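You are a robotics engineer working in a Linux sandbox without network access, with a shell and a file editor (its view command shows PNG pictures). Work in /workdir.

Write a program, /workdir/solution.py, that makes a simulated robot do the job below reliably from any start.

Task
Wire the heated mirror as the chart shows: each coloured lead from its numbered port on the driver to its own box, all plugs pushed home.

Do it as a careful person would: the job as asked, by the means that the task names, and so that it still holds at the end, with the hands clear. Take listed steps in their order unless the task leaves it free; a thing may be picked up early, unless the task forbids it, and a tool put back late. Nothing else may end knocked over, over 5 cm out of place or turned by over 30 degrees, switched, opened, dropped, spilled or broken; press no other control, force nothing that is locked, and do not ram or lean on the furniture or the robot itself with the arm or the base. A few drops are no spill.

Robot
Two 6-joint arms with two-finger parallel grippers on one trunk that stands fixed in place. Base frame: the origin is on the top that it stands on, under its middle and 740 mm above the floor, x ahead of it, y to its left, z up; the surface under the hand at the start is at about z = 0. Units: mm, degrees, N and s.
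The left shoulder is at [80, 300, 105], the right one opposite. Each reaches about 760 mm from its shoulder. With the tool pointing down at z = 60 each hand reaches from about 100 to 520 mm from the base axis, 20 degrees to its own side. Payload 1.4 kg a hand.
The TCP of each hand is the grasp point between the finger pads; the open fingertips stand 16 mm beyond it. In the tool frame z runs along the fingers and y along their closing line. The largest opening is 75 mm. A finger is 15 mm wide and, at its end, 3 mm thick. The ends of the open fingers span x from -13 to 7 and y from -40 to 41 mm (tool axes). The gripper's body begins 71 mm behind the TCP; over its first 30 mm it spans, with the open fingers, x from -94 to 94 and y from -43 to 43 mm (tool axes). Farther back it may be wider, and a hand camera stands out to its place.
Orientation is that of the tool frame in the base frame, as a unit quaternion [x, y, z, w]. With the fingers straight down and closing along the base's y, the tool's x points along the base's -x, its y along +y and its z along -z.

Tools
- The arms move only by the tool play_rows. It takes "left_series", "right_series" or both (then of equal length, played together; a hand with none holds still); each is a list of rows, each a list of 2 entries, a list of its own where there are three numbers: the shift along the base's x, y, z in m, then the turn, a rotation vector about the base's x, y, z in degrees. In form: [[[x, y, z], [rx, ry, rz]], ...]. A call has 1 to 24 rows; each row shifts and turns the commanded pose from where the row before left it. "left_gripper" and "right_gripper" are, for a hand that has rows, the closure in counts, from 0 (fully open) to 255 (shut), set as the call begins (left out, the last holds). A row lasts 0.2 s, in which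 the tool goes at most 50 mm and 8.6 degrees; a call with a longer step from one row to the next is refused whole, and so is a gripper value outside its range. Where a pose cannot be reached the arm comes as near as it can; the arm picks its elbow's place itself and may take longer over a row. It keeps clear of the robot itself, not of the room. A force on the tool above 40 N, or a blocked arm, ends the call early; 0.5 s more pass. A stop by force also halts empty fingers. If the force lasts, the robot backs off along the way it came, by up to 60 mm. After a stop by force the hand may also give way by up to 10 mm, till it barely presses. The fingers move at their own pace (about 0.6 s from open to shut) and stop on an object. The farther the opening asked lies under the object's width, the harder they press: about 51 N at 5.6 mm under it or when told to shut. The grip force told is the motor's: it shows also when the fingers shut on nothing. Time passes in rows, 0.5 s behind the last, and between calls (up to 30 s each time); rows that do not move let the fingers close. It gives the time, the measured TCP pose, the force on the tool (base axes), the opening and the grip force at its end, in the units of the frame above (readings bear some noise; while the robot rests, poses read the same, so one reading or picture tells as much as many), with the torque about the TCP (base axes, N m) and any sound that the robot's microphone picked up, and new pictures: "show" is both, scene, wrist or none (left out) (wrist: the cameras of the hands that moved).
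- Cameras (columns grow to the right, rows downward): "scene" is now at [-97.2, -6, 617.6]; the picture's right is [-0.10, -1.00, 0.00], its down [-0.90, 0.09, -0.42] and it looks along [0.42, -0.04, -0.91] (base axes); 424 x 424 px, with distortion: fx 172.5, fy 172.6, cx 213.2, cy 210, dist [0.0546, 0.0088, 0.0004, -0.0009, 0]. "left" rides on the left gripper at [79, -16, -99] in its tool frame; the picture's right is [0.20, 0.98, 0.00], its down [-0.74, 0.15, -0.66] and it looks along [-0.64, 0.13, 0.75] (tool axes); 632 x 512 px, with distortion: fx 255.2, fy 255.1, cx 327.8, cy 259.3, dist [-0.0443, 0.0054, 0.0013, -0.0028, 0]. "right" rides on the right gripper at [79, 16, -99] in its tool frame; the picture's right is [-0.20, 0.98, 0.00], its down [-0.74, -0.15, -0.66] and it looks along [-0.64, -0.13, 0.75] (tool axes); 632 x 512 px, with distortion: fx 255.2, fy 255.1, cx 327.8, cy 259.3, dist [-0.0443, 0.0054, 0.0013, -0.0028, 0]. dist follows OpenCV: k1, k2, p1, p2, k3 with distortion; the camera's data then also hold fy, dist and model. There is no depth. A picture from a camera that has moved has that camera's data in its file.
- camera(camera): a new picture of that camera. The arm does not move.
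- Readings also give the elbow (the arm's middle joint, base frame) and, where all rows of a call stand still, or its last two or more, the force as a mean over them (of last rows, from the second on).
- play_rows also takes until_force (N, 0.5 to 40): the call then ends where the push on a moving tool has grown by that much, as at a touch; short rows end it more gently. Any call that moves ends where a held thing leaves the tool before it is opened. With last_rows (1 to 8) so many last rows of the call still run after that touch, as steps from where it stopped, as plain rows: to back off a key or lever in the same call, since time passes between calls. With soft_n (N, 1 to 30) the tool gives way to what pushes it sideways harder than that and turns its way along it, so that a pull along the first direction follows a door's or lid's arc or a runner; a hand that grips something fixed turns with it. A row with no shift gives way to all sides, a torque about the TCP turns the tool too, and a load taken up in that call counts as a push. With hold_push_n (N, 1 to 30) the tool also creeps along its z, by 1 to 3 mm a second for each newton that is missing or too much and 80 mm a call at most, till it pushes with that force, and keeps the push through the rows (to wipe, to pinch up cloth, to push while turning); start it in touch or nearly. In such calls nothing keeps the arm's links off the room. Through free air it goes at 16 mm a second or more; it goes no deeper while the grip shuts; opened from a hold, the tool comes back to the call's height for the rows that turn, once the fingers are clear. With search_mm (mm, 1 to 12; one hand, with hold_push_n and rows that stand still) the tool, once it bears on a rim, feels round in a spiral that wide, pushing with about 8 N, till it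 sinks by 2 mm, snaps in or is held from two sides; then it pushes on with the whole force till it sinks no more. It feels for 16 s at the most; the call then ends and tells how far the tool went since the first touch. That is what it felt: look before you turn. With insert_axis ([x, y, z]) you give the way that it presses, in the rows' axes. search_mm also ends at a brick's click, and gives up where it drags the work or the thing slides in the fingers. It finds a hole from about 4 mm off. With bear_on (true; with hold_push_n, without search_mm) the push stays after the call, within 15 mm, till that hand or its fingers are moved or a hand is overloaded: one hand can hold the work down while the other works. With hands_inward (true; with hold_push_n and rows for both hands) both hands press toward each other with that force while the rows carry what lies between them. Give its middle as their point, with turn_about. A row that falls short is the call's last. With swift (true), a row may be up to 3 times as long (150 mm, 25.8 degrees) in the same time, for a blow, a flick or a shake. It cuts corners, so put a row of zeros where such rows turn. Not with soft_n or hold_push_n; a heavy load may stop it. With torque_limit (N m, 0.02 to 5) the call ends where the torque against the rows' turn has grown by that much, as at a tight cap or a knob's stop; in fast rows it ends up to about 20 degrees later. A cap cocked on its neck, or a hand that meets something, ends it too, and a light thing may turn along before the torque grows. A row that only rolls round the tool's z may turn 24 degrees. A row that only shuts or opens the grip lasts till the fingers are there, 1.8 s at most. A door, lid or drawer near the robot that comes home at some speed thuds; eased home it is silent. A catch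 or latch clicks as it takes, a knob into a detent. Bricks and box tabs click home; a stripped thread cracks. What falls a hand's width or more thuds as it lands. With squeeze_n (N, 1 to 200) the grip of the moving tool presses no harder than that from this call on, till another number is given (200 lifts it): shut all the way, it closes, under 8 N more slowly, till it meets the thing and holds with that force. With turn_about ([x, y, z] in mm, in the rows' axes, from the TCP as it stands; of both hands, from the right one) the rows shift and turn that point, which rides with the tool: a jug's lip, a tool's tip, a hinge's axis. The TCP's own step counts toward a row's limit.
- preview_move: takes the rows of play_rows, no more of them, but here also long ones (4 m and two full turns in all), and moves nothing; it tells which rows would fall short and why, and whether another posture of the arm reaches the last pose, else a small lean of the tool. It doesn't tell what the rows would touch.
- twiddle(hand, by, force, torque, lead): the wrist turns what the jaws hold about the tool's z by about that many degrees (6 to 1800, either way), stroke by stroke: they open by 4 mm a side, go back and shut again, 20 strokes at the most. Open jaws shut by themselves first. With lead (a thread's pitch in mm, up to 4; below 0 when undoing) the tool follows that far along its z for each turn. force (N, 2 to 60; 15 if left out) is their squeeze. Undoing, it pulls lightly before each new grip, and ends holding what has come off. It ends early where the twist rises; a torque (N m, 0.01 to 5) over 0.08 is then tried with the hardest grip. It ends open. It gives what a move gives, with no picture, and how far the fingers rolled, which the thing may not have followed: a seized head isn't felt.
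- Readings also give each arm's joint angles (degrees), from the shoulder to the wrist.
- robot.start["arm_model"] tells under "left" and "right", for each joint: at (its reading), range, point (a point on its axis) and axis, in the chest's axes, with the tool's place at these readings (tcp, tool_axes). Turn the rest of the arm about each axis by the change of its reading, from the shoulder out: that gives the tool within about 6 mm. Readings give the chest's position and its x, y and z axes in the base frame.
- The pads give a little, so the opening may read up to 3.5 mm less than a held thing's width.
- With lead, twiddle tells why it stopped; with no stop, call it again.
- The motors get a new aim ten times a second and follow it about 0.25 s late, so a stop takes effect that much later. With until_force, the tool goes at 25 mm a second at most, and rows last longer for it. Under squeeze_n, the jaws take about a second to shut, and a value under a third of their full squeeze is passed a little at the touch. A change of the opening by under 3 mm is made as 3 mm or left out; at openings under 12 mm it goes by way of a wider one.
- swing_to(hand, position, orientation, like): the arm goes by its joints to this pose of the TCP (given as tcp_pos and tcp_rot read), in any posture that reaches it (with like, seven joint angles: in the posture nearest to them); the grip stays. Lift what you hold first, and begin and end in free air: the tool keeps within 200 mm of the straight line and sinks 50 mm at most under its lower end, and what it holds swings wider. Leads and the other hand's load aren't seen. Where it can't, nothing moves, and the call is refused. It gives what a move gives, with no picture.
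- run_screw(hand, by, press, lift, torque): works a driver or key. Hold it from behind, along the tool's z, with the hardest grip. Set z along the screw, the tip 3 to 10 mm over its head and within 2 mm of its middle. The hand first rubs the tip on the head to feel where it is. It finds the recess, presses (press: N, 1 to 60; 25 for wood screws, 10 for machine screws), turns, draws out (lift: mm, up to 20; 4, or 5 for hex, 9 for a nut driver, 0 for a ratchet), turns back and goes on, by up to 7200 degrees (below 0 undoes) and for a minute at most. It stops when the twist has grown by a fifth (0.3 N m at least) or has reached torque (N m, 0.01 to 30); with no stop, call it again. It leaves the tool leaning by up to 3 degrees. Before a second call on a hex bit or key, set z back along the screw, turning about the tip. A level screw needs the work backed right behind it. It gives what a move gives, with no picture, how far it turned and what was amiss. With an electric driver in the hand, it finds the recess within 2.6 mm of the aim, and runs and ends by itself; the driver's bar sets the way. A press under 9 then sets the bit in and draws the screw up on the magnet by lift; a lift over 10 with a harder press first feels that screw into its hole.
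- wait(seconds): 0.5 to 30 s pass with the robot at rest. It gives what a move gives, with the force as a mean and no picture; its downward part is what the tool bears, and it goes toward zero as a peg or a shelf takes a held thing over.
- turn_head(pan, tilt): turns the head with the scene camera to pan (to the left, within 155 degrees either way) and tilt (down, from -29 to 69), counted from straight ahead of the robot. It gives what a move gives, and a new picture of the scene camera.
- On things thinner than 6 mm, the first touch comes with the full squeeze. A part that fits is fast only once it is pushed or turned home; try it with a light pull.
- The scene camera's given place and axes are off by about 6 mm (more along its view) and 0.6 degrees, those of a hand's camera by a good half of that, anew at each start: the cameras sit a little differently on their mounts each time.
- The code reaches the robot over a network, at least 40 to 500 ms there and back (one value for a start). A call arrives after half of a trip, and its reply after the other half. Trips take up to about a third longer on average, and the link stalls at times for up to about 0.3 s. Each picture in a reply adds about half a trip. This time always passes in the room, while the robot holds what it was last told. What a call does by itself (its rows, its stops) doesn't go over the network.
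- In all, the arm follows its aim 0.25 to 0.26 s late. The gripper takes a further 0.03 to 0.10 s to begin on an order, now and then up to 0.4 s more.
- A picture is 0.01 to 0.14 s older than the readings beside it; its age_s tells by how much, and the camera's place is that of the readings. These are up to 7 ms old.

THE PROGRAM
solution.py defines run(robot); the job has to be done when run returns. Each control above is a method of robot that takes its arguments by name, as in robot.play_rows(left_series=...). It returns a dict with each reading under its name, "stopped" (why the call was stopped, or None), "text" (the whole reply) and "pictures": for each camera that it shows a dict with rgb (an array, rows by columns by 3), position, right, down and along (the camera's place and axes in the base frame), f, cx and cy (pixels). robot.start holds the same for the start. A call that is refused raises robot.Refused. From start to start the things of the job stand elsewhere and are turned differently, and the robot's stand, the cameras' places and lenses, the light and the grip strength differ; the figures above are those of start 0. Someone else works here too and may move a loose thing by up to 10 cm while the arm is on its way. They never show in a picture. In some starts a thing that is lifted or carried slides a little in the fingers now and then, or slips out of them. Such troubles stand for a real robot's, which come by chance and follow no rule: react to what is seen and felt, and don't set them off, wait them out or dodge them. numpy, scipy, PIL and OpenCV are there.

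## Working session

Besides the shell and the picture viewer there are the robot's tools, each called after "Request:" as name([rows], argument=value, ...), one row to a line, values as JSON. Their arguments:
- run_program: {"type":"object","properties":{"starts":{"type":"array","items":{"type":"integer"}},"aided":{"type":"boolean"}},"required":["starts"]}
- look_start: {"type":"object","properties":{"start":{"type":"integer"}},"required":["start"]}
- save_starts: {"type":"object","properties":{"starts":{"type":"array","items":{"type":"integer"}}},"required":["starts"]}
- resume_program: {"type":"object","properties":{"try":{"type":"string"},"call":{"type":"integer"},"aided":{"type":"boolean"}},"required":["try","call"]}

Start 0 reads:
time: 0.0
left_tcp_pos: [397.6, 296.2, 112.9]
left_tcp_rot: [0.0, 1.0, -0.003, -0.01]
left_force: [0.4, -0.7, -1.2]
left_moment: [0.02, -0.04, -0.01]
left_finger_gap: 75.0
left_gripper_force: 0.1
left_joint angles: [0.4, 25.6, 0.0, 76.0, 79.5, 89.7, 0.4]
left_elbow: [194.0, 298.9, 342.9]
right_tcp_pos: [229.1, -502.8, 118.9]
right_tcp_rot: [0.0, 1.0, -0.003, -0.003]
right_force: [-0.2, -0.2, 0.6]
right_moment: [0.01, 0.05, 0.01]
right_finger_gap: 75.0
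right_gripper_force: 0.0
right_joint angles: [-43.3, 4.9, 0.0, 101.0, 74.2, 90.5, -43.3]
right_elbow: [90.8, -328.9, 367.8]
chest position: [0.0, -0.2, 104.9]
chest axes: [[1.0, 0.0, 0.0], [0.0, 1.0, 0.0], [0.0, 0.0, 1.0]]
head pan, tilt: [-5.5, 65.0]
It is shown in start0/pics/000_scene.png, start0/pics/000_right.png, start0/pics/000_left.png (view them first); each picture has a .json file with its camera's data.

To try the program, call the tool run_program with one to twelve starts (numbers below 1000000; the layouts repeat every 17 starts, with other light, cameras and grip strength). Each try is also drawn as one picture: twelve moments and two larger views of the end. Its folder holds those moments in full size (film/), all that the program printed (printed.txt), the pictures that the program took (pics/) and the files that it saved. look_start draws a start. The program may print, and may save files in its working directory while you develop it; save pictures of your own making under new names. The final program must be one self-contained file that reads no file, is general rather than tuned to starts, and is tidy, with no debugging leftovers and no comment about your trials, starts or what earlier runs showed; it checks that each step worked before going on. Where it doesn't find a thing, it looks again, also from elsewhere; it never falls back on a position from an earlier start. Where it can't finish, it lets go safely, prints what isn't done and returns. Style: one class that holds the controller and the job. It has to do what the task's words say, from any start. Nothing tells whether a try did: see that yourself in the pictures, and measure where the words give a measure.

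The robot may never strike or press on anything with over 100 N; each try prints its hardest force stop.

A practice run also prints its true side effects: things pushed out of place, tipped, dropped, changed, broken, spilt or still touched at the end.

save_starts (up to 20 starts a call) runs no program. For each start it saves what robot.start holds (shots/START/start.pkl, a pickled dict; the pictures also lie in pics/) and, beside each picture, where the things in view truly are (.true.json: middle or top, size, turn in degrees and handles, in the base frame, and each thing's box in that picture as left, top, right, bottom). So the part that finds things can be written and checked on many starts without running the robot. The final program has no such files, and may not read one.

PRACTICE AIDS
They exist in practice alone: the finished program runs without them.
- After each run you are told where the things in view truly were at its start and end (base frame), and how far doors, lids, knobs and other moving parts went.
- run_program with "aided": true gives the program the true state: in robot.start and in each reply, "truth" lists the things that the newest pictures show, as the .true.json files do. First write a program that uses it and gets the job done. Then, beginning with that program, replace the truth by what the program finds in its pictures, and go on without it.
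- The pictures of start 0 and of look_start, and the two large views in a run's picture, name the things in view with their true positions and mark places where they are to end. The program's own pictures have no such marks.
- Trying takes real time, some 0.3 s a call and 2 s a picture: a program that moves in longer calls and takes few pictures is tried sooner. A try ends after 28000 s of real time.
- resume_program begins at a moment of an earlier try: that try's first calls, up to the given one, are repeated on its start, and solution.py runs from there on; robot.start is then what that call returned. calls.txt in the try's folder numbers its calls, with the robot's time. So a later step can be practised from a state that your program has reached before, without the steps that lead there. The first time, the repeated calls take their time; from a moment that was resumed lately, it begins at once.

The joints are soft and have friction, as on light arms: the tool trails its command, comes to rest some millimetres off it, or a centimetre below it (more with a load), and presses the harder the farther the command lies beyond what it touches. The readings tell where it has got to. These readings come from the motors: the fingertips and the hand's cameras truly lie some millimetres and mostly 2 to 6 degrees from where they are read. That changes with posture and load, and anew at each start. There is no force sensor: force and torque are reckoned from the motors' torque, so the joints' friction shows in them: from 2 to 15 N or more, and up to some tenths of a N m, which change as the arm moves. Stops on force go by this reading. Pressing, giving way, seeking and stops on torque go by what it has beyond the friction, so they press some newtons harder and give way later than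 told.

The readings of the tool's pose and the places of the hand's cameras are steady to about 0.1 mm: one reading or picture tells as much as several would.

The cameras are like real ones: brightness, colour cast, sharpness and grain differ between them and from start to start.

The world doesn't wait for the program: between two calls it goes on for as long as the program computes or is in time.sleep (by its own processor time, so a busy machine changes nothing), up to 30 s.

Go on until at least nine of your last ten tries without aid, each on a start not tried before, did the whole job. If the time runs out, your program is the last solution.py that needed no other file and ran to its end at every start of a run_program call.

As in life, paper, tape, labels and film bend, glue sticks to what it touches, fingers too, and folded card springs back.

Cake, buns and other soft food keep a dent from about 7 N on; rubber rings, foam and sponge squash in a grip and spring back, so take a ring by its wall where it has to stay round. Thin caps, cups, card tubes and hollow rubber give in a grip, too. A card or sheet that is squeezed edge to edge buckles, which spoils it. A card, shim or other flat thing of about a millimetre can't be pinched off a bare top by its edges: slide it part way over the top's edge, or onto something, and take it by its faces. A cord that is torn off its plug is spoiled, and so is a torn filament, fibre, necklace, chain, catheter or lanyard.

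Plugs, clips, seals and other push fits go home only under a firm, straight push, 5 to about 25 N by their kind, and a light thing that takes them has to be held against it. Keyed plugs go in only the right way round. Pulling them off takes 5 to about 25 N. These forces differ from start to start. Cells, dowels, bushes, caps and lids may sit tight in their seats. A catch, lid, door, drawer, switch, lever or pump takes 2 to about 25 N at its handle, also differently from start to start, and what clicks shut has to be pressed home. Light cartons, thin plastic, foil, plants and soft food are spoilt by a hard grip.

```bash
cd /workdir; ls -laR . | head -50; cat start0/pics/*.json; nproc; free -g
```

```text
.:
total 16
drwxr-xr-x  4 agent agent 4096 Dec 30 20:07 .
drwxr-xr-x 22 root  root  4096 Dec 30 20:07 ..
drwxr-xr-x  2 agent agent 4096 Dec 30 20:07 pics
drwxr-xr-x  3 agent agent 4096 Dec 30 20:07 start0

./pics:
total 8
drwxr-xr-x 2 agent agent 4096 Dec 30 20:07 .
drwxr-xr-x 4 agent agent 4096 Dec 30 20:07 ..

./start0:
total 12
drwxr-xr-x 3 agent agent 4096 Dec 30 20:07 .
drwxr-xr-x 4 agent agent 4096 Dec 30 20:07 ..
drwxr-xr-x 2 agent agent 4096 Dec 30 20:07 pics

./start0/pics:
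total 1136
drwxr-xr-x 2 agent agent   4096 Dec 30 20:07 .
drwxr-xr-x 3 agent agent   4096 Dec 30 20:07 ..
-rw-r--r-- 1 agent agent    274 Jan  1  1970 000_left.json
-rw-r--r-- 1 agent agent 377758 Jan  1  1970 000_left.png
-rw-r--r-- 1 agent agent    276 Jan  1  1970 000_right.json
-rw-r--r-- 1 agent agent 492236 Jan  1  1970 000_right.png
-rw-r--r-- 1 agent agent    272 Jan  1  1970 000_scene.json
-rw-r--r-- 1 agent agent 265936 Jan  1  1970 000_scene.png
{"position": [320.8, 280.3, 214.2], "right": [-0.2039, 0.979, -0.0013], "down": [0.7511, 0.1573, 0.6411], "along": [0.6279, 0.1297, -0.7674], "f": 255.2, "cx": 327.8, "cy": 259.3, "fy": 255.1, "dist": [-0.0443, 0.0054, 0.0013, -0.0028, 0], "model": "radial", "age_s": 0.132}{"position": [151.2, -487.1, 219.2], "right": [0.2021, 0.9794, -0.0061], "down": [0.7432, -0.1494, 0.6521], "along": [0.6378, -0.1363, -0.758], "f": 255.2, "cx": 327.8, "cy": 259.3, "fy": 255.1, "dist": [-0.0443, 0.0054, 0.0013, -0.0028, 0], "model": "radial", "age_s": 0.112}{"position": [-97.2, -6.0, 617.6], "right": [-0.0952, -0.9955, 0.0], "down": [-0.9025, 0.0863, -0.4219], "along": [0.4199, -0.0402, -0.9067], "f": 172.5, "cx": 213.2, "cy": 210.0, "fy": 172.6, "dist": [0.0546, 0.0088, 0.0004, -0.0009, 0], "model": "radial", "age_s": 0.11}2
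               total        used        free      shared  buff/cache   available
Mem:               3           0           3           0           0           3
Swap:              0           0           0
```

View /workdir/start0/pics/000_scene.png

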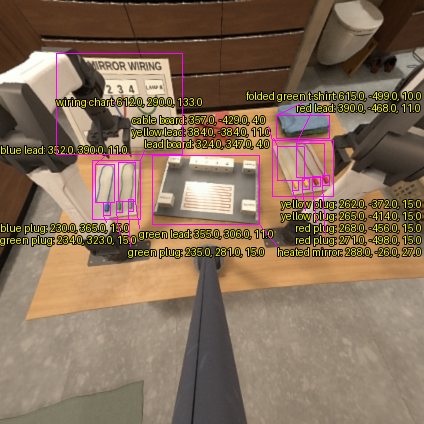

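View /workdir/start0/pics/000_right.png

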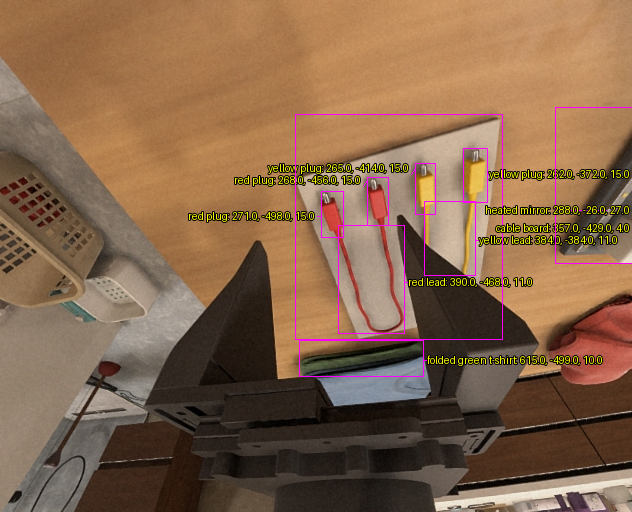

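View /workdir/start0/pics/000_left.png

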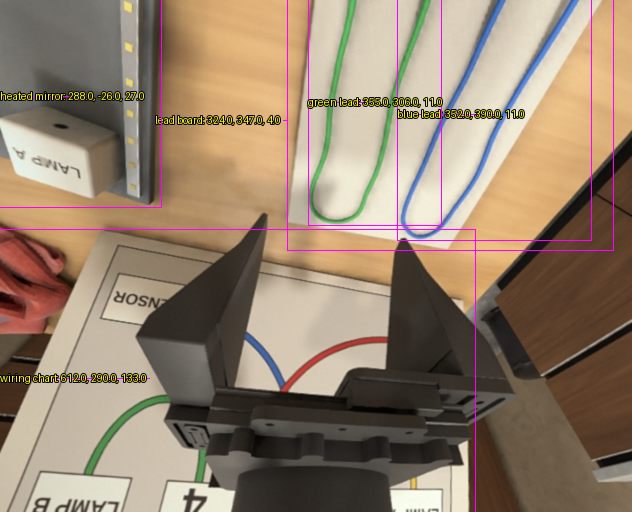

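Request:
save_starts(starts=[0,1,2,3,4,5,6,7,8,9,10,11,12,13,14,15,16])

```text
shots/0: start.pkl, pics/000_scene.true.json, pics/000_right.true.json, pics/000_left.true.json
shots/1: start.pkl, pics/000_scene.true.json, pics/000_right.true.json, pics/000_left.true.json
shots/2: start.pkl, pics/000_scene.true.json, pics/000_right.true.json, pics/000_left.true.json
shots/3: start.pkl, pics/000_scene.true.json, pics/000_right.true.json, pics/000_left.true.json
shots/4: start.pkl, pics/000_scene.true.json, pics/000_right.true.json, pics/000_left.true.json
shots/5: start.pkl, pics/000_scene.true.json, pics/000_right.true.json, pics/000_left.true.json
shots/6: start.pkl, pics/000_scene.true.json, pics/000_right.true.json, pics/000_left.true.json
shots/7: start.pkl, pics/000_scene.true.json, pics/000_right.true.json, pics/000_left.true.json
shots/8: start.pkl, pics/000_scene.true.json, pics/000_right.true.json, pics/000_left.true.json
shots/9: start.pkl, pics/000_scene.true.json, pics/000_right.true.json, pics/000_left.true.json
shots/10: start.pkl, pics/000_scene.true.json, pics/000_right.true.json, pics/000_left.true.json
shots/11: start.pkl, pics/000_scene.true.json, pics/000_right.true.json, pics/000_left.true.json
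shots/12: start.pkl, pics/000_scene.true.json, pics/000_right.true.json, pics/000_left.true.json
shots/13: start.pkl, pics/000_scene.true.json, pics/000_right.true.json, pics/000_left.true.json
shots/14: start.pkl, pics/000_scene.true.json, pics/000_right.true.json, pics/000_left.true.json
shots/15: start.pkl, pics/000_scene.true.json, pics/000_right.true.json, pics/000_left.true.json
shots/16: start.pkl, pics/000_scene.true.json, pics/000_right.true.json, pics/000_left.true.json
```

Request:
look_start(start=1)

```text
time: 0.0
left_tcp_pos: [396.6, 296.4, 111.9]
left_tcp_rot: [-0.001, 1.0, -0.003, -0.012]
left_force: [0.5, 0.3, 0.9]
left_moment: [0.03, 0.01, 0.03]
left_finger_gap: 75.1
left_gripper_force: 0.0
left_joint angles: [0.3, 25.7, 0.0, 76.3, 79.4, 89.6, 0.4]
left_elbow: [194.0, 298.9, 343.1]
right_tcp_pos: [398.6, -296.4, 119.0]
right_tcp_rot: [0.0, 1.0, 0.003, -0.017]
right_force: [0.5, 0.0, -0.6]
right_moment: [0.01, 0.0, 0.01]
right_finger_gap: 75.1
right_gripper_force: 0.0
right_joint angles: [0.4, 26.7, 0.0, 73.3, 81.9, 89.6, 0.4]
right_elbow: [199.1, -298.9, 341.0]
chest position: [-0.1, 0.2, 105.1]
chest axes: [[1.0, 0.0, 0.0], [0.0, 1.0, 0.0], [0.0, 0.0, 1.0]]
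head pan, tilt: [-14.0, 51.8]
pictures: runs/002_start1/pics/000_scene.png, runs/002_start1/pics/000_right.png, runs/002_start1/pics/000_left.png
```

```bash
cd /workdir; ls -R shots/0 runs; cat shots/0/pics/000_scene.true.json; echo; python3 -c "
import pickle
d=pickle.load(open('shots/0/start.pkl','rb'))
for k,v in d.items():
    if k=='pictures':
        for c,p in v.items(): print(c,{a:(b if a!='rgb' else b.shape) for a,b in p.items()})
    else: print(k,':',v)
"; python3 -V; pip list 2>/dev/null
```

```text
runs:
002_start1

runs/002_start1:
pics

runs/002_start1/pics:
000_left.json
000_left.png
000_right.json
000_right.png
000_scene.json
000_scene.png

shots/0:
pics
start.pkl

shots/0/pics:
000_left.json
000_left.png
000_left.true.json
000_right.json
000_right.png
000_right.true.json
000_scene.json
000_scene.png
000_scene.true.json
{"time_s": 0.0, "things": [{"name": "yellow lead", "centre": [384.0, -384.0, 11.0], "corners": [[469.0, -390.0, 10.0], [466.0, -360.0, 10.0], [284.0, -371.0, 15.0], [287.0, -413.0, 15.0]], "top_z": 15.0, "box": [277, 146, 304, 180]}, {"name": "yellow plug", "centre": [262.0, -372.0, 15.0], "size": [13.0, 13.0, 48.0], "yaw": -86.0, "tilt": 90, "foot_top_z": [8.0, 21.0], "box": [292, 180, 298, 190]}, {"name": "yellow plug", "centre": [265.0, -414.0, 15.0], "size": [13.0, 13.0, 48.0], "yaw": -86.0, "tilt": 90, "foot_top_z": [8.0, 21.0], "box": [302, 178, 309, 189]}, {"name": "blue lead", "centre": [352.0, 390.0, 11.0], "corners": [[433.0, 378.0, 10.0], [437.0, 405.0, 10.0], [253.0, 408.0, 15.0], [254.0, 366.0, 15.0]], "top_z": 15.0, "box": [95, 164, 114, 202]}, {"name": "blue plug", "centre": [230.0, 365.0, 15.0], "size": [13.0, 13.0, 52.0], "yaw": -88.0, "tilt": 90, "foot_top_z": [8.0, 21.0], "box": [103, 202, 110, 215]}, {"name": "red lead",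 "centre": [390.0, -468.0, 11.0], "corners": [[476.0, -474.0, 10.0], [468.0, -441.0, 10.0], [290.0, -455.0, 15.0], [293.0, -497.0, 15.0]], "top_z": 15.0, "box": [296, 143, 324, 177]}, {"name": "red plug", "centre": [268.0, -456.0, 15.0], "size": [13.0, 13.0, 48.0], "yaw": -86.0, "tilt": 90, "foot_top_z": [8.0, 21.0], "box": [312, 176, 320, 186]}, {"name": "red plug", "centre": [271.0, -498.0, 15.0], "size": [13.0, 13.0, 48.0], "yaw": -86.0, "tilt": 90, "foot_top_z": [8.0, 21.0], "box": [322, 175, 329, 185]}, {"name": "green lead", "centre": [355.0, 306.0, 11.0], "corners": [[435.0, 288.0, 10.0], [436.0, 324.0, 10.0], [255.0, 324.0, 15.0], [257.0, 282.0, 15.0]], "top_z": 15.0, "box": [118, 162, 135, 201]}, {"name": "green plug", "centre": [234.0, 323.0, 15.0], "size": [13.0, 13.0, 48.0], "yaw": -88.0, "tilt": 90, "foot_top_z": [8.0, 21.0], "box": [116, 201, 122, 212]}, {"name": "green plug", "centre": [235.0, 281.0, 15.0], "size": [13.0, 13.0, 48.0], "yaw": -88.0, "tilt": 90, "foot_top_z": [8.0, 21.0], "box": [128, 199, 133, 211]}, {"name": "lead board", "centre": [324.0, 347.0, 4.0], "size": [170.0, 260.0, 8.0], "yaw": -88.0, "tilt": 0, "foot_top_z": [0.0, 8.0], "box": [92, 160, 140, 219]}, {"name": "cable board", "centre": [357.0, -429.0, 4.0], "size": [170.0, 260.0, 8.0], "yaw": -86.0, "tilt": 0, "foot_top_z": [0.0, 8.0], "box": [272, 140, 333, 196]}, {"name": "wiring chart", "centre": [612.0, 290.0, 133.0], "size": [420.0, 193.0, 265.0], "yaw": -92.0, "tilt": 0, "foot_top_z": [0.0, 265.0], "box": [56, 53, 182, 154]}, {"name": "heated mirror", "centre": [288.0, -26.0, 27.0], "size": [400.0, 280.0, 54.0], "yaw": -101.0, "tilt": 0, "foot_top_z": [0.0, 54.0], "box": [152, 155, 259, 224]}, {"name": "folded green t-shirt", "centre": [615.0, -499.0, 10.0], "size": [189.0, 229.0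, 21.0], "yaw": -1.0, "tilt": 0, "foot_top_z": [-2.0, 22.0], "box": [276, 115, 329, 138]}]}
stopped : None
text : time: 0.0
left_tcp_pos: [397.6, 296.2, 112.9]
left_tcp_rot: [0.0, 1.0, -0.003, -0.01]
left_force: [0.4, -0.7, -1.2]
left_moment: [0.02, -0.04, -0.01]
left_finger_gap: 75.0
left_gripper_force: 0.1
left_joint angles: [0.4, 25.6, 0.0, 76.0, 79.5, 89.7, 0.4]
left_elbow: [194.0, 298.9, 342.9]
right_tcp_pos: [229.1, -502.8, 118.9]
right_tcp_rot: [0.0, 1.0, -0.003, -0.003]
right_force: [-0.2, -0.2, 0.6]
right_moment: [0.01, 0.05, 0.01]
right_finger_gap: 75.0
right_gripper_force: 0.0
right_joint angles: [-43.3, 4.9, 0.0, 101.0, 74.2, 90.5, -43.3]
right_elbow: [90.8, -328.9, 367.8]
chest position: [0.0, -0.2, 104.9]
chest axes: [[1.0, 0.0, 0.0], [0.0, 1.0, 0.0], [0.0, 0.0, 1.0]]
head pan, tilt: [-5.5, 65.0]
time : 0.0
left_tcp_pos : [397.6, 296.2, 112.9]
left_tcp_rot : [0.0, 1.0, -0.003, -0.01]
left_force : [0.4, -0.7, -1.2]
left_moment : [0.02, -0.04, -0.01]
left_finger_gap : 75.0
left_gripper_force : 0.1
left_joint angles : [0.4, 25.6, 0.0, 76.0, 79.5, 89.7, 0.4]
left_elbow : [194.0, 298.9, 342.9]
right_tcp_pos : [229.1, -502.8, 118.9]
right_tcp_rot : [0.0, 1.0, -0.003, -0.003]
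right_force : [-0.2, -0.2, 0.6]
right_moment : [0.01, 0.05, 0.01]
right_finger_gap : 75.0
right_gripper_force : 0.0
right_joint angles : [-43.3, 4.9, 0.0, 101.0, 74.2, 90.5, -43.3]
right_elbow : [90.8, -328.9, 367.8]
chest position : [0.0, -0.2, 104.9]
chest axes : [[1.0, 0.0, 0.0], [0.0, 1.0, 0.0], [0.0, 0.0, 1.0]]
head pan, tilt : [-5.5, 65.0]
scene {'position': array([-97.2,  -6. , 617.6]), 'right': array([-0.0952, -0.9955,  0.    ]), 'down': array([-0.9025,  0.0863, -0.4219]), 'along': array([ 0.4199, -0.0402, -0.9067]), 'f': 172.5, 'cx': 213.2, 'cy': 210.0, 'fy': 172.6, 'dist': array([ 0.0546,  0.0088,  0.0004, -0.0009,  0.    ]), 'model': 'radial', 'age_s': 0.11, 'rgb': (424, 424, 3)}
right {'position': array([ 151.2, -487.1,  219.2]), 'right': array([ 0.2021,  0.9794, -0.0061]), 'down': array([ 0.7432, -0.1494,  0.6521]), 'along': array([ 0.6378, -0.1363, -0.758 ]), 'f': 255.2, 'cx': 327.8, 'cy': 259.3, 'fy': 255.1, 'dist': array([-0.0443,  0.0054,  0.0013, -0.0028,  0.    ]), 'model': 'radial', 'age_s': 0.112, 'rgb': (512, 632, 3)}
left {'position': array([320.8, 280.3, 214.2]), 'right': array([-0.2039,  0.979 , -0.0013]), 'down': array([0.7511, 0.1573, 0.6411]), 'along': array([ 0.6279,  0.1297, -0.7674]), 'f': 255.2, 'cx': 327.8, 'cy': 259.3, 'fy': 255.1, 'dist': array([-0.0443,  0.0054,  0.0013, -0.0028,  0.    ]), 'model': 'radial', 'age_s': 0.132, 'rgb': (512, 632, 3)}
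arm_model : {'left': {'at': [0.41, 25.63, 0.0, 76.01, 79.49, 89.66, 0.42], 'range': [[-148.0, 173.0], [-88.0, 118.0], [0.0, 0.0], [2.0, 175.0], [-88.0, 88.0], [2.0, 178.0], [-118.0, 118.0]], 'point': [[60.0, 300.0, -40.9], [80.0, 299.8, 0.0], [80.0, 299.8, 0.0], [194.2, 299.0, 238.1], [446.3, 297.2, 247.4], [484.3, 297.0, 172.6], [444.1, 297.1, 138.1]], 'axis': [[0.0, 0.0, -1.0], [0.0071, 1.0, 0.0], [0.0, 0.0, 0.0], [0.0071, 1.0, 0.0], [0.0071, 1.0, 0.0], [0.9998, -0.0071, -0.0197], [0.0197, 0.0058, 0.9998]], 'slides': [False, False, False, False, False, False, False], 'tcp': [397.5, 296.3, 8.0], 'tool_axes': [[-0.9998, -0.0002, 0.0197], [-0.0003, 1.0, -0.0058], [-0.0197, -0.0058, -0.9998]]}, 'right': {'at': [-43.31, 4.89, 0.0, 100.97, 74.22, 90.48, -43.3], 'range': [[-148.0, 173.0], [-88.0, 118.0], [0.0, 0.0], [2.0, 175.0], [-88.0, 88.0], [2.0, 178.0], [-118.0, 118.0]], 'point': [[60.0, -300.0, -40.9], [74.6, -313.7, 0.0], [74.6, -313.7, 0.0], [90.9, -329.1, 263.1], [274.4, -502.0, 253.8], [303.0, -529.1, 179.8], [274.0, -502.2, 144.6]], 'axis': [[0.0, 0.0, 1.0], [0.6859, 0.7277, 0.0], [0.0, 0.0, 0.0], [0.6859, 0.7277, 0.0], [0.6859, 0.7277, 0.0], [-0.7277, 0.6859, 0.0014], [-0.0067, -0.0051, -1.0]], 'slides': [False, False, False, False, False, False, False], 'tcp': [229.1, -502.8, 13.9], 'tool_axes': [[-1.0, 0.0001, 0.0067], [0.0001, 1.0, -0.0051], [-0.0067, -0.0051, -1.0]]}}
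Python 3.13.15
```

View /workdir/runs/002_start1/pics/000_scene.png

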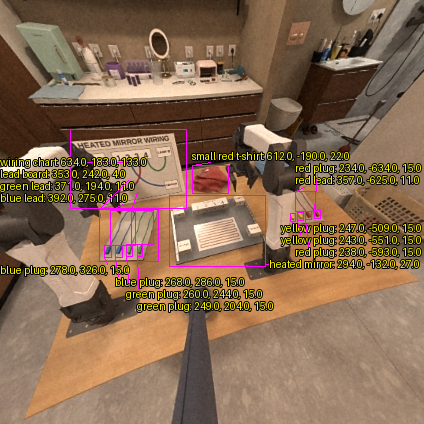

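```bash
cd /workdir; mkdir -p v; cat > sheet.py <<'E'
import sys,cv2,numpy as np
def sheet(ims,cols,out,scale=1):
    ims=[cv2.resize(i,None,fx=scale,fy=scale,interpolation=cv2.INTER_CUBIC) for i in ims]
    h=max(i.shape[0] for i in ims);w=max(i.shape[1] for i in ims)
    rows=(len(ims)+cols-1)//cols
    S=np.zeros((rows*h,cols*w,3),np.uint8)
    for k,i in enumerate(ims):
        S[k//cols*h:k//cols*h+i.shape[0],k%cols*w:k%cols*w+i.shape[1]]=i
    cv2.imwrite(out,S)
if __name__=='__main__':
    sheet([cv2.imread(f) for f in sys.argv[4:]],int(sys.argv[2]),sys.argv[1],float(sys.argv[3]))
E
python3 sheet.py v/a.png 3 1.3 shots/{0,1,2,3,4,5,6,7,8}/pics/000_scene.png
python3 sheet.py v/b.png 3 1.3 shots/{9,10,11,12,13,14,15,16}/pics/000_scene.png
python3 - <<'E'
import json,pickle
for s in range(17):
    d=pickle.load(open(f'shots/{s}/start.pkl','rb'))
    print(s,d['left_tcp_pos'],d['right_tcp_pos'],d['head pan, tilt'],d['pictures']['scene']['position'],d['pictures']['scene']['f'],d['pictures']['left']['f'],d['pictures']['left']['rgb'].shape)
    T={}
    for c in ['scene','left','right']:
        for t in json.load(open(f'shots/{s}/pics/000_{c}.true.json'))['things']:
            T[(t['name'],tuple(t['centre']))]=t
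    for k,t in sorted(T.items()):
        if 'lead' in k[0] and 'board' not in k[0]: continue
        print('    ',t['name'],t['centre'],t.get('size'),t.get('yaw'))
E
```

```text
0 [397.6, 296.2, 112.9] [229.1, -502.8, 118.9] [-5.5, 65.0] [-97.2  -6.  617.6] 172.5 255.2 (512, 632, 3)
     blue plug [230.0, 365.0, 15.0] [13.0, 13.0, 52.0] -88.0
     cable board [357.0, -429.0, 4.0] [170.0, 260.0, 8.0] -86.0
     folded green t-shirt [615.0, -499.0, 10.0] [189.0, 229.0, 21.0] -1.0
     green plug [234.0, 323.0, 15.0] [13.0, 13.0, 48.0] -88.0
     green plug [235.0, 281.0, 15.0] [13.0, 13.0, 48.0] -88.0
     heated mirror [288.0, -26.0, 27.0] [400.0, 280.0, 54.0] -101.0
     lead board [324.0, 347.0, 4.0] [170.0, 260.0, 8.0] -88.0
     red plug [268.0, -456.0, 15.0] [13.0, 13.0, 48.0] -86.0
     red plug [271.0, -498.0, 15.0] [13.0, 13.0, 48.0] -86.0
     wiring chart [612.0, 290.0, 133.0] [420.0, 193.0, 265.0] -92.0
     yellow plug [262.0, -372.0, 15.0] [13.0, 13.0, 48.0] -86.0
     yellow plug [265.0, -414.0, 15.0] [13.0, 13.0, 48.0] -86.0
1 [396.6, 296.4, 111.9] [398.6, -296.4, 119.0] [-14.0, 51.8] [-83.4 -19.2 634.1] 153.8 255.2 (512, 632, 3)
     blue plug [268.0, 286.0, 15.0] [13.0, 13.0, 52.0] -104.0
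     blue plug [278.0, 326.0, 15.0] [13.0, 13.0, 52.0] -104.0
     green plug [249.0, 204.0, 15.0] [13.0, 13.0, 48.0] -104.0
     green plug [260.0, 244.0, 15.0] [13.0, 13.0, 48.0] -104.0
     heated mirror [294.0, -132.0, 27.0] [400.0, 280.0, 54.0] -89.0
     lead board [353.0, 242.0, 4.0] [170.0, 260.0, 8.0] -104.0
     red plug [234.0, -634.0, 15.0] [13.0, 13.0, 48.0] -96.0
     red plug [238.0, -593.0, 15.0] [13.0, 13.0, 48.0] -96.0
     small red t-shirt [612.0, -190.0, 22.0] None None
     wiring chart [634.0, 183.0, 133.0] [420.0, 193.0, 265.0] -90.0
     yellow plug [243.0, -551.0, 15.0] [13.0, 13.0, 48.0] -96.0
     yellow plug [247.0, -509.0, 15.0] [13.0, 13.0, 48.0] -96.0
2 [398.0, 296.5, 101.5] [398.6, -296.3, 116.1] [9.0, 53.3] [-83.7  12.1 632. ] 182.6 255.2 (512, 632, 3)
     blue plug [254.0, 549.0, 15.0] [13.0, 13.0, 52.0] -102.0
     blue plug [263.0, 590.0, 15.0] [13.0, 13.0, 52.0] -102.0
     cable board [341.0, -350.0, 4.0] [170.0, 260.0, 8.0] -90.0
     folded blue t-shirt [618.0, -347.0, 31.0] [189.0, 229.0, 21.0] 1.0
     folded green t-shirt [615.0, -349.0, 10.0] [189.0, 229.0, 21.0] -1.0
     green plug [248.0, 507.0, 15.0] [13.0, 13.0, 48.0] -102.0
     lead board [341.0, 509.0, 4.0] [170.0, 260.0, 8.0] -102.0
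     red plug [251.0, -413.0, 15.0] [13.0, 13.0, 48.0] -90.0
     red plug [251.0, -371.0, 15.0] [13.0, 13.0, 48.0] -90.0
     wiring chart [620.0, 441.0, 133.0] [420.0, 193.0, 265.0] -88.0
     yellow plug [250.0, -329.0, 15.0] [13.0, 13.0, 48.0] -90.0
     yellow plug [250.0, -287.0, 15.0] [13.0, 13.0, 48.0] -90.0
3 [397.3, 296.5, 115.8] [395.5, -296.7, 122.4] [-19.4, 62.0] [-96.7 -22.3 621.1] 154.2 255.2 (512, 632, 3)
     blue plug [256.0, 227.0, 15.0] [13.0, 13.0, 52.0] -98.0
     blue plug [262.0, 268.0, 15.0] [13.0, 13.0, 52.0] -98.0
     cable board [335.0, -588.0, 4.0] [170.0, 260.0, 8.0] -96.0
     green plug [246.0, 143.0, 15.0] [13.0, 13.0, 48.0] -98.0
     green plug [252.0, 185.0, 15.0] [13.0, 13.0, 48.0] -98.0
     heated mirror [305.0, -188.0, 27.0] [400.0, 280.0, 54.0] -79.0
     lead board [345.0, 193.0, 4.0] [170.0, 260.0, 8.0] -98.0
     red plug [238.0, -640.0, 15.0] [13.0, 13.0, 48.0] -96.0
     red plug [242.0, -599.0, 15.0] [13.0, 13.0, 48.0] -96.0
     small red t-shirt [612.0, -190.0, 22.0] None None
     wiring chart [614.0, 146.0, 133.0] [420.0, 193.0, 265.0] -87.0
     yellow plug [247.0, -557.0, 15.0] [13.0, 13.0, 48.0] -96.0
4 [198.8, 521.2, 116.0] [398.6, -296.4, 118.9] [10.4, 63.7] [-96.1  11.8 619.1] 196.3 255.2 (512, 632, 3)
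     blue plug [267.0, 548.0, 15.0] [13.0, 13.0, 52.0] -82.0
     blue plug [273.0, 506.0, 15.0] [13.0, 13.0, 52.0] -82.0
     cable board [346.0, -264.0, 4.0] [170.0, 260.0, 8.0] -93.0
     folded blue t-shirt [618.0, -297.0, 31.0] [189.0, 229.0, 21.0] 1.0
     folded green t-shirt [615.0, -299.0, 10.0] [189.0, 229.0, 21.0] -1.0
     green plug [281.0, 465.0, 15.0] [13.0, 13.0, 48.0] -82.0
     green plug [287.0, 423.0, 15.0] [13.0, 13.0, 48.0] -82.0
     lead board [368.0, 498.0, 4.0] [170.0, 260.0, 8.0] -82.0
     red plug [252.0, -322.0, 15.0] [13.0, 13.0, 48.0] -93.0
     red plug [254.0, -280.0, 15.0] [13.0, 13.0, 48.0] -93.0
     yellow plug [256.0, -238.0, 15.0] [13.0, 13.0, 48.0] -93.0
     yellow plug [259.0, -196.0, 15.0] [13.0, 13.0, 48.0] -93.0
5 [398.8, 296.1, 110.6] [398.9, -296.4, 117.6] [-19.2, 56.4] [-90.3 -24.2 627.9] 201.1 255.2 (512, 632, 3)
     blue plug [272.0, 204.0, 15.0] [13.0, 13.0, 52.0] -104.0
     blue plug [282.0, 245.0, 15.0] [13.0, 13.0, 52.0] -104.0
     green plug [254.0, 122.0, 15.0] [13.0, 13.0, 48.0] -104.0
     green plug [264.0, 163.0, 15.0] [13.0, 13.0, 48.0] -104.0
     heated mirror [300.0, -220.0, 27.0] [400.0, 280.0, 54.0] -101.0
     lead board [357.0, 161.0, 4.0] [170.0, 260.0, 8.0] -104.0
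     red plug [251.0, -661.0, 15.0] [13.0, 13.0, 48.0] -81.0
     red plug [258.0, -702.0, 15.0] [13.0, 13.0, 48.0] -81.0
     small red t-shirt [612.0, -190.0, 22.0] None None
     wiring chart [630.0, 162.0, 133.0] [420.0, 193.0, 265.0] -90.0
     yellow plug [238.0, -578.0, 15.0] [13.0, 13.0, 48.0] -81.0
     yellow plug [244.0, -619.0, 15.0] [13.0, 13.0, 48.0] -81.0
6 [256.3, 480.0, 110.9] [270.0, -463.1, 117.2] [0.8, 68.8] [-102.     0.9  613.7] 153.8 255.2 (512, 632, 3)
     blue plug [201.0, 464.0, 15.0] [13.0, 13.0, 52.0] -88.0
     blue plug [202.0, 422.0, 15.0] [13.0, 13.0, 52.0] -88.0
     cable board [304.0, -401.0, 4.0] [170.0, 260.0, 8.0] -96.0
     folded blue t-shirt [568.0, -397.0, 31.0] [189.0, 229.0, 21.0] 1.0
     green plug [206.0, 380.0, 15.0] [13.0, 13.0, 48.0] -88.0
     green plug [208.0, 338.0, 15.0] [13.0, 13.0, 48.0] -88.0
     lead board [296.0, 405.0, 4.0] [170.0, 260.0, 8.0] -88.0
     red plug [207.0, -454.0, 15.0] [13.0, 13.0, 48.0] -96.0
     red plug [211.0, -413.0, 15.0] [13.0, 13.0, 48.0] -96.0
     wiring chart [561.0, 399.0, 133.0] [420.0, 193.0, 265.0] -88.0
     yellow plug [216.0, -371.0, 15.0] [13.0, 13.0, 48.0] -96.0
     yellow plug [220.0, -329.0, 15.0] [13.0, 13.0, 48.0] -96.0
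7 [397.4, 295.7, 125.2] [398.1, -296.8, 126.5] [-14.7, 50.3] [-82.1 -20.3 636.2] 187.5 255.2 (512, 632, 3)
     blue plug [259.0, 262.0, 15.0] [13.0, 13.0, 52.0] -91.0
     blue plug [260.0, 304.0, 15.0] [13.0, 13.0, 52.0] -91.0
     cable board [332.0, -572.0, 4.0] [170.0, 260.0, 8.0] -102.0
     green plug [260.0, 178.0, 15.0] [13.0, 13.0, 48.0] -91.0
     green plug [261.0, 219.0, 15.0] [13.0, 13.0, 48.0] -91.0
     heated mirror [318.0, -148.0, 27.0] [400.0, 280.0, 54.0] -102.0
     lead board [352.0, 239.0, 4.0] [170.0, 260.0, 8.0] -91.0
     red plug [230.0, -614.0, 15.0] [13.0, 13.0, 48.0] -102.0
     red plug [239.0, -573.0, 15.0] [13.0, 13.0, 48.0] -102.0
     small red t-shirt [612.0, -190.0, 22.0] None None
     wiring chart [627.0, 197.0, 133.0] [420.0, 193.0, 265.0] -87.0
     yellow plug [248.0, -532.0, 15.0] [13.0, 13.0, 48.0] -102.0
8 [399.3, 296.2, 101.5] [398.8, -296.2, 118.9] [-18.2, 56.9] [-90.4 -23.  627.3] 163.6 255.2 (512, 632, 3)
     blue plug [277.0, 260.0, 15.0] [13.0, 13.0, 52.0] -82.0
     blue plug [283.0, 218.0, 15.0] [13.0, 13.0, 52.0] -82.0
     green plug [291.0, 177.0, 15.0] [13.0, 13.0, 48.0] -82.0
     green plug [296.0, 135.0, 15.0] [13.0, 13.0, 48.0] -82.0
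     heated mirror [321.0, -173.0, 27.0] [400.0, 280.0, 54.0] -86.0
     lead board [378.0, 210.0, 4.0] [170.0, 260.0, 8.0] -82.0
     red plug [229.0, -659.0, 15.0] [13.0, 13.0, 48.0] -104.0
     red plug [239.0, -618.0, 15.0] [13.0, 13.0, 48.0] -104.0
     small red t-shirt [612.0, -190.0, 22.0] None None
     wiring chart [630.0, 195.0, 133.0] [420.0, 193.0, 265.0] -90.0
     yellow plug [249.0, -577.0, 15.0] [13.0, 13.0, 48.0] -104.0
     yellow plug [259.0, -536.0, 15.0] [13.0, 13.0, 48.0] -104.0
9 [398.0, 296.2, 112.0] [398.8, -296.1, 118.7] [18.4, 57.1] [-90.6  23.1 627.2] 176.2 255.2 (512, 632, 3)
     blue plug [226.0, 597.0, 15.0] [13.0, 13.0, 52.0] -64.0
     blue plug [244.0, 559.0, 15.0] [13.0, 13.0, 52.0] -64.0
     cable board [349.0, -170.0, 4.0] [170.0, 260.0, 8.0] -80.0
     folded blue t-shirt [618.0, -247.0, 31.0] [189.0, 229.0, 21.0] 1.0
     folded green t-shirt [615.0, -249.0, 10.0] [189.0, 229.0, 21.0] -1.0
     green plug [265.0, 522.0, 15.0] [13.0, 13.0, 48.0] -64.0
     green plug [283.0, 485.0, 15.0] [13.0, 13.0, 48.0] -64.0
     heated mirror [303.0, 167.0, 27.0] [400.0, 280.0, 54.0] -87.0
     red plug [263.0, -206.0, 15.0] [13.0, 13.0, 48.0] -80.0
     red plug [270.0, -247.0, 15.0] [13.0, 13.0, 48.0] -80.0
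     yellow plug [249.0, -123.0, 15.0] [13.0, 13.0, 48.0] -80.0
     yellow plug [256.0, -165.0, 15.0] [13.0, 13.0, 48.0] -80.0
10 [255.0, 480.6, 111.9] [398.0, -296.6, 119.6] [0.9, 50.8] [-80.    1.3 635.5] 154.3 255.2 (512, 632, 3)
     blue plug [194.0, 447.0, 15.0] [13.0, 13.0, 52.0] -83.0
     blue plug [199.0, 405.0, 15.0] [13.0, 13.0, 52.0] -83.0
     cable board [291.0, -354.0, 4.0] [170.0, 260.0, 8.0] -81.0
     folded blue t-shirt [568.0, -397.0, 31.0] [189.0, 229.0, 21.0] 1.0
     folded green t-shirt [565.0, -399.0, 10.0] [189.0, 229.0, 21.0] -1.0
     green plug [207.0, 364.0, 15.0] [13.0, 13.0, 48.0] -83.0
     green plug [212.0, 322.0, 15.0] [13.0, 13.0, 48.0] -83.0
     heated mirror [233.0, -2.0, 27.0] [400.0, 280.0, 54.0] -85.0
     lead board [294.0, 396.0, 4.0] [170.0, 260.0, 8.0] -83.0
     wiring chart [575.0, 400.0, 133.0] [420.0, 193.0, 265.0] -91.0
     yellow plug [192.0, -306.0, 15.0] [13.0, 13.0, 48.0] -81.0
     yellow plug [198.0, -347.0, 15.0] [13.0, 13.0, 48.0] -81.0
11 [398.8, 296.2, 112.1] [398.8, -296.1, 118.8] [-16.8, 63.3] [-97.3 -18.9 619.6] 164.9 255.2 (512, 632, 3)
     blue plug [281.0, 246.0, 15.0] [13.0, 13.0, 52.0] -91.0
     blue plug [281.0, 288.0, 15.0] [13.0, 13.0, 52.0] -91.0
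     green plug [282.0, 162.0, 15.0] [13.0, 13.0, 48.0] -91.0
     green plug [283.0, 204.0, 15.0] [13.0, 13.0, 48.0] -91.0
     heated mirror [319.0, -152.0, 27.0] [400.0, 280.0, 54.0] -86.0
     lead board [374.0, 224.0, 4.0] [170.0, 260.0, 8.0] -91.0
     red plug [240.0, -545.0, 15.0] [13.0, 13.0, 48.0] -87.0
     red plug [242.0, -587.0, 15.0] [13.0, 13.0, 48.0] -87.0
     small red t-shirt [612.0, -190.0, 22.0] None None
     wiring chart [630.0, 195.0, 133.0] [420.0, 193.0, 265.0] -90.0
     yellow plug [235.0, -461.0, 15.0] [13.0, 13.0, 48.0] -87.0
     yellow plug [238.0, -503.0, 15.0] [13.0, 13.0, 48.0] -87.0
12 [254.9, 480.8, 112.7] [397.0, -296.8, 120.6] [-0.2, 54.5] [-8.400e+01 -2.000e-01  6.305e+02] 159.8 255.2 (512, 632, 3)
     blue plug [262.0, 459.0, 15.0] [13.0, 13.0, 52.0] -107.0
     blue plug [275.0, 499.0, 15.0] [13.0, 13.0, 52.0] -107.0
     cable board [325.0, -390.0, 4.0] [170.0, 260.0, 8.0] -108.0
     folded blue t-shirt [618.0, -397.0, 31.0] [189.0, 229.0, 21.0] 1.0
     folded green t-shirt [615.0, -399.0, 10.0] [189.0, 229.0, 21.0] -1.0
     green plug [239.0, 378.0, 15.0] [13.0, 13.0, 48.0] -107.0
     green plug [252.0, 418.0, 15.0] [13.0, 13.0, 48.0] -107.0
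     heated mirror [290.0, 9.0, 27.0] [400.0, 280.0, 54.0] -83.0
     lead board [344.0, 411.0, 4.0] [170.0, 260.0, 8.0] -107.0
     red plug [232.0, -381.0, 15.0] [13.0, 13.0, 48.0] -108.0
     yellow plug [245.0, -341.0, 15.0] [13.0, 13.0, 48.0] -108.0
     yellow plug [258.0, -301.0, 15.0] [13.0, 13.0, 48.0] -108.0
13 [397.8, 297.4, 124.3] [396.8, -296.7, 126.2] [9.8, 60.0] [-91.5  11.9 623.4] 153.0 255.2 (512, 632, 3)
     blue plug [218.0, 498.0, 15.0] [13.0, 13.0, 52.0] -101.0
     blue plug [226.0, 539.0, 15.0] [13.0, 13.0, 52.0] -101.0
     cable board [290.0, -282.0, 4.0] [170.0, 260.0, 8.0] -101.0
     folded blue t-shirt [568.0, -347.0, 31.0] [189.0, 229.0, 21.0] 1.0
     folded green t-shirt [565.0, -349.0, 10.0] [189.0, 229.0, 21.0] -1.0
     heated mirror [279.0, 69.0, 27.0] [400.0, 280.0, 54.0] -93.0
     lead board [305.0, 460.0, 4.0] [170.0, 260.0, 8.0] -101.0
     red plug [189.0, -327.0, 15.0] [13.0, 13.0, 48.0] -101.0
     red plug [197.0, -285.0, 15.0] [13.0, 13.0, 48.0] -101.0
     wiring chart [577.0, 413.0, 133.0] [420.0, 193.0, 265.0] -89.0
     yellow plug [205.0, -244.0, 15.0] [13.0, 13.0, 48.0] -101.0
     yellow plug [213.0, -203.0, 15.0] [13.0, 13.0, 48.0] -101.0
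14 [399.0, 296.2, 112.1] [398.3, -297.1, 118.9] [-17.3, 53.5] [-86.4 -22.9 631.9] 201.1 255.2 (512, 632, 3)
     blue plug [276.0, 266.0, 15.0] [13.0, 13.0, 52.0] -89.0
     blue plug [277.0, 224.0, 15.0] [13.0, 13.0, 52.0] -89.0
     green plug [280.0, 182.0, 15.0] [13.0, 13.0, 48.0] -89.0
     green plug [281.0, 140.0, 15.0] [13.0, 13.0, 48.0] -89.0
     heated mirror [317.0, -199.0, 27.0] [400.0, 280.0, 54.0] -87.0
     lead board [370.0, 205.0, 4.0] [170.0, 260.0, 8.0] -89.0
     red plug [266.0, -648.0, 15.0] [13.0, 13.0, 48.0] -68.0
     red plug [282.0, -687.0, 15.0] [13.0, 13.0, 48.0] -68.0
     small red t-shirt [612.0, -190.0, 22.0] None None
     wiring chart [631.0, 155.0, 133.0] [420.0, 193.0, 265.0] -89.0
     yellow plug [235.0, -571.0, 15.0] [13.0, 13.0, 48.0] -68.0
     yellow plug [251.0, -609.0, 15.0] [13.0, 13.0, 48.0] -68.0
15 [397.9, 296.3, 113.8] [396.7, -297.3, 121.0] [6.3, 59.2] [-89.9   7.7 624.5] 204.5 255.2 (512, 632, 3)
     blue plug [204.0, 531.0, 15.0] [13.0, 13.0, 52.0] -110.0
     blue plug [218.0, 570.0, 15.0] [13.0, 13.0, 52.0] -110.0
     cable board [282.0, -377.0, 4.0] [170.0, 260.0, 8.0] -112.0
     folded blue t-shirt [568.0, -347.0, 31.0] [189.0, 229.0, 21.0] 1.0
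     folded green t-shirt [565.0, -349.0, 10.0] [189.0, 229.0, 21.0] -1.0
     green plug [177.0, 451.0, 15.0] [13.0, 13.0, 48.0] -110.0
     green plug [191.0, 490.0, 15.0] [13.0, 13.0, 48.0] -110.0
     heated mirror [281.0, 29.0, 27.0] [400.0, 280.0, 54.0] -89.0
     lead board [284.0, 479.0, 4.0] [170.0, 260.0, 8.0] -110.0
     wiring chart [561.0, 408.0, 133.0] [420.0, 193.0, 265.0] -90.0
     yellow plug [205.0, -324.0, 15.0] [13.0, 13.0, 48.0] -112.0
     yellow plug [221.0, -285.0, 15.0] [13.0, 13.0, 48.0] -112.0
16 [202.4, 520.3, 112.5] [398.6, -296.5, 119.6] [11.5, 49.8] [-80.7  16.1 637. ] 189.3 255.2 (512, 632, 3)
     blue plug [285.0, 481.0, 15.0] [13.0, 13.0, 52.0] -92.0
     blue plug [287.0, 523.0, 15.0] [13.0, 13.0, 52.0] -92.0
     cable board [358.0, -224.0, 4.0] [170.0, 260.0, 8.0] -86.0
     folded blue t-shirt [618.0, -297.0, 31.0] [189.0, 229.0, 21.0] 1.0
     folded green t-shirt [615.0, -299.0, 10.0] [189.0, 229.0, 21.0] -1.0
     green plug [284.0, 397.0, 15.0] [13.0, 13.0, 48.0] -92.0
     green plug [286.0, 439.0, 15.0] [13.0, 13.0, 48.0] -92.0
     lead board [377.0, 457.0, 4.0] [170.0, 260.0, 8.0] -92.0
     red plug [269.0, -251.0, 15.0] [13.0, 13.0, 48.0] -86.0
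     red plug [272.0, -293.0, 15.0] [13.0, 13.0, 48.0] -86.0
     yellow plug [263.0, -167.0, 15.0] [13.0, 13.0, 48.0] -86.0
     yellow plug [266.0, -209.0, 15.0] [13.0, 13.0, 48.0] -86.0
```

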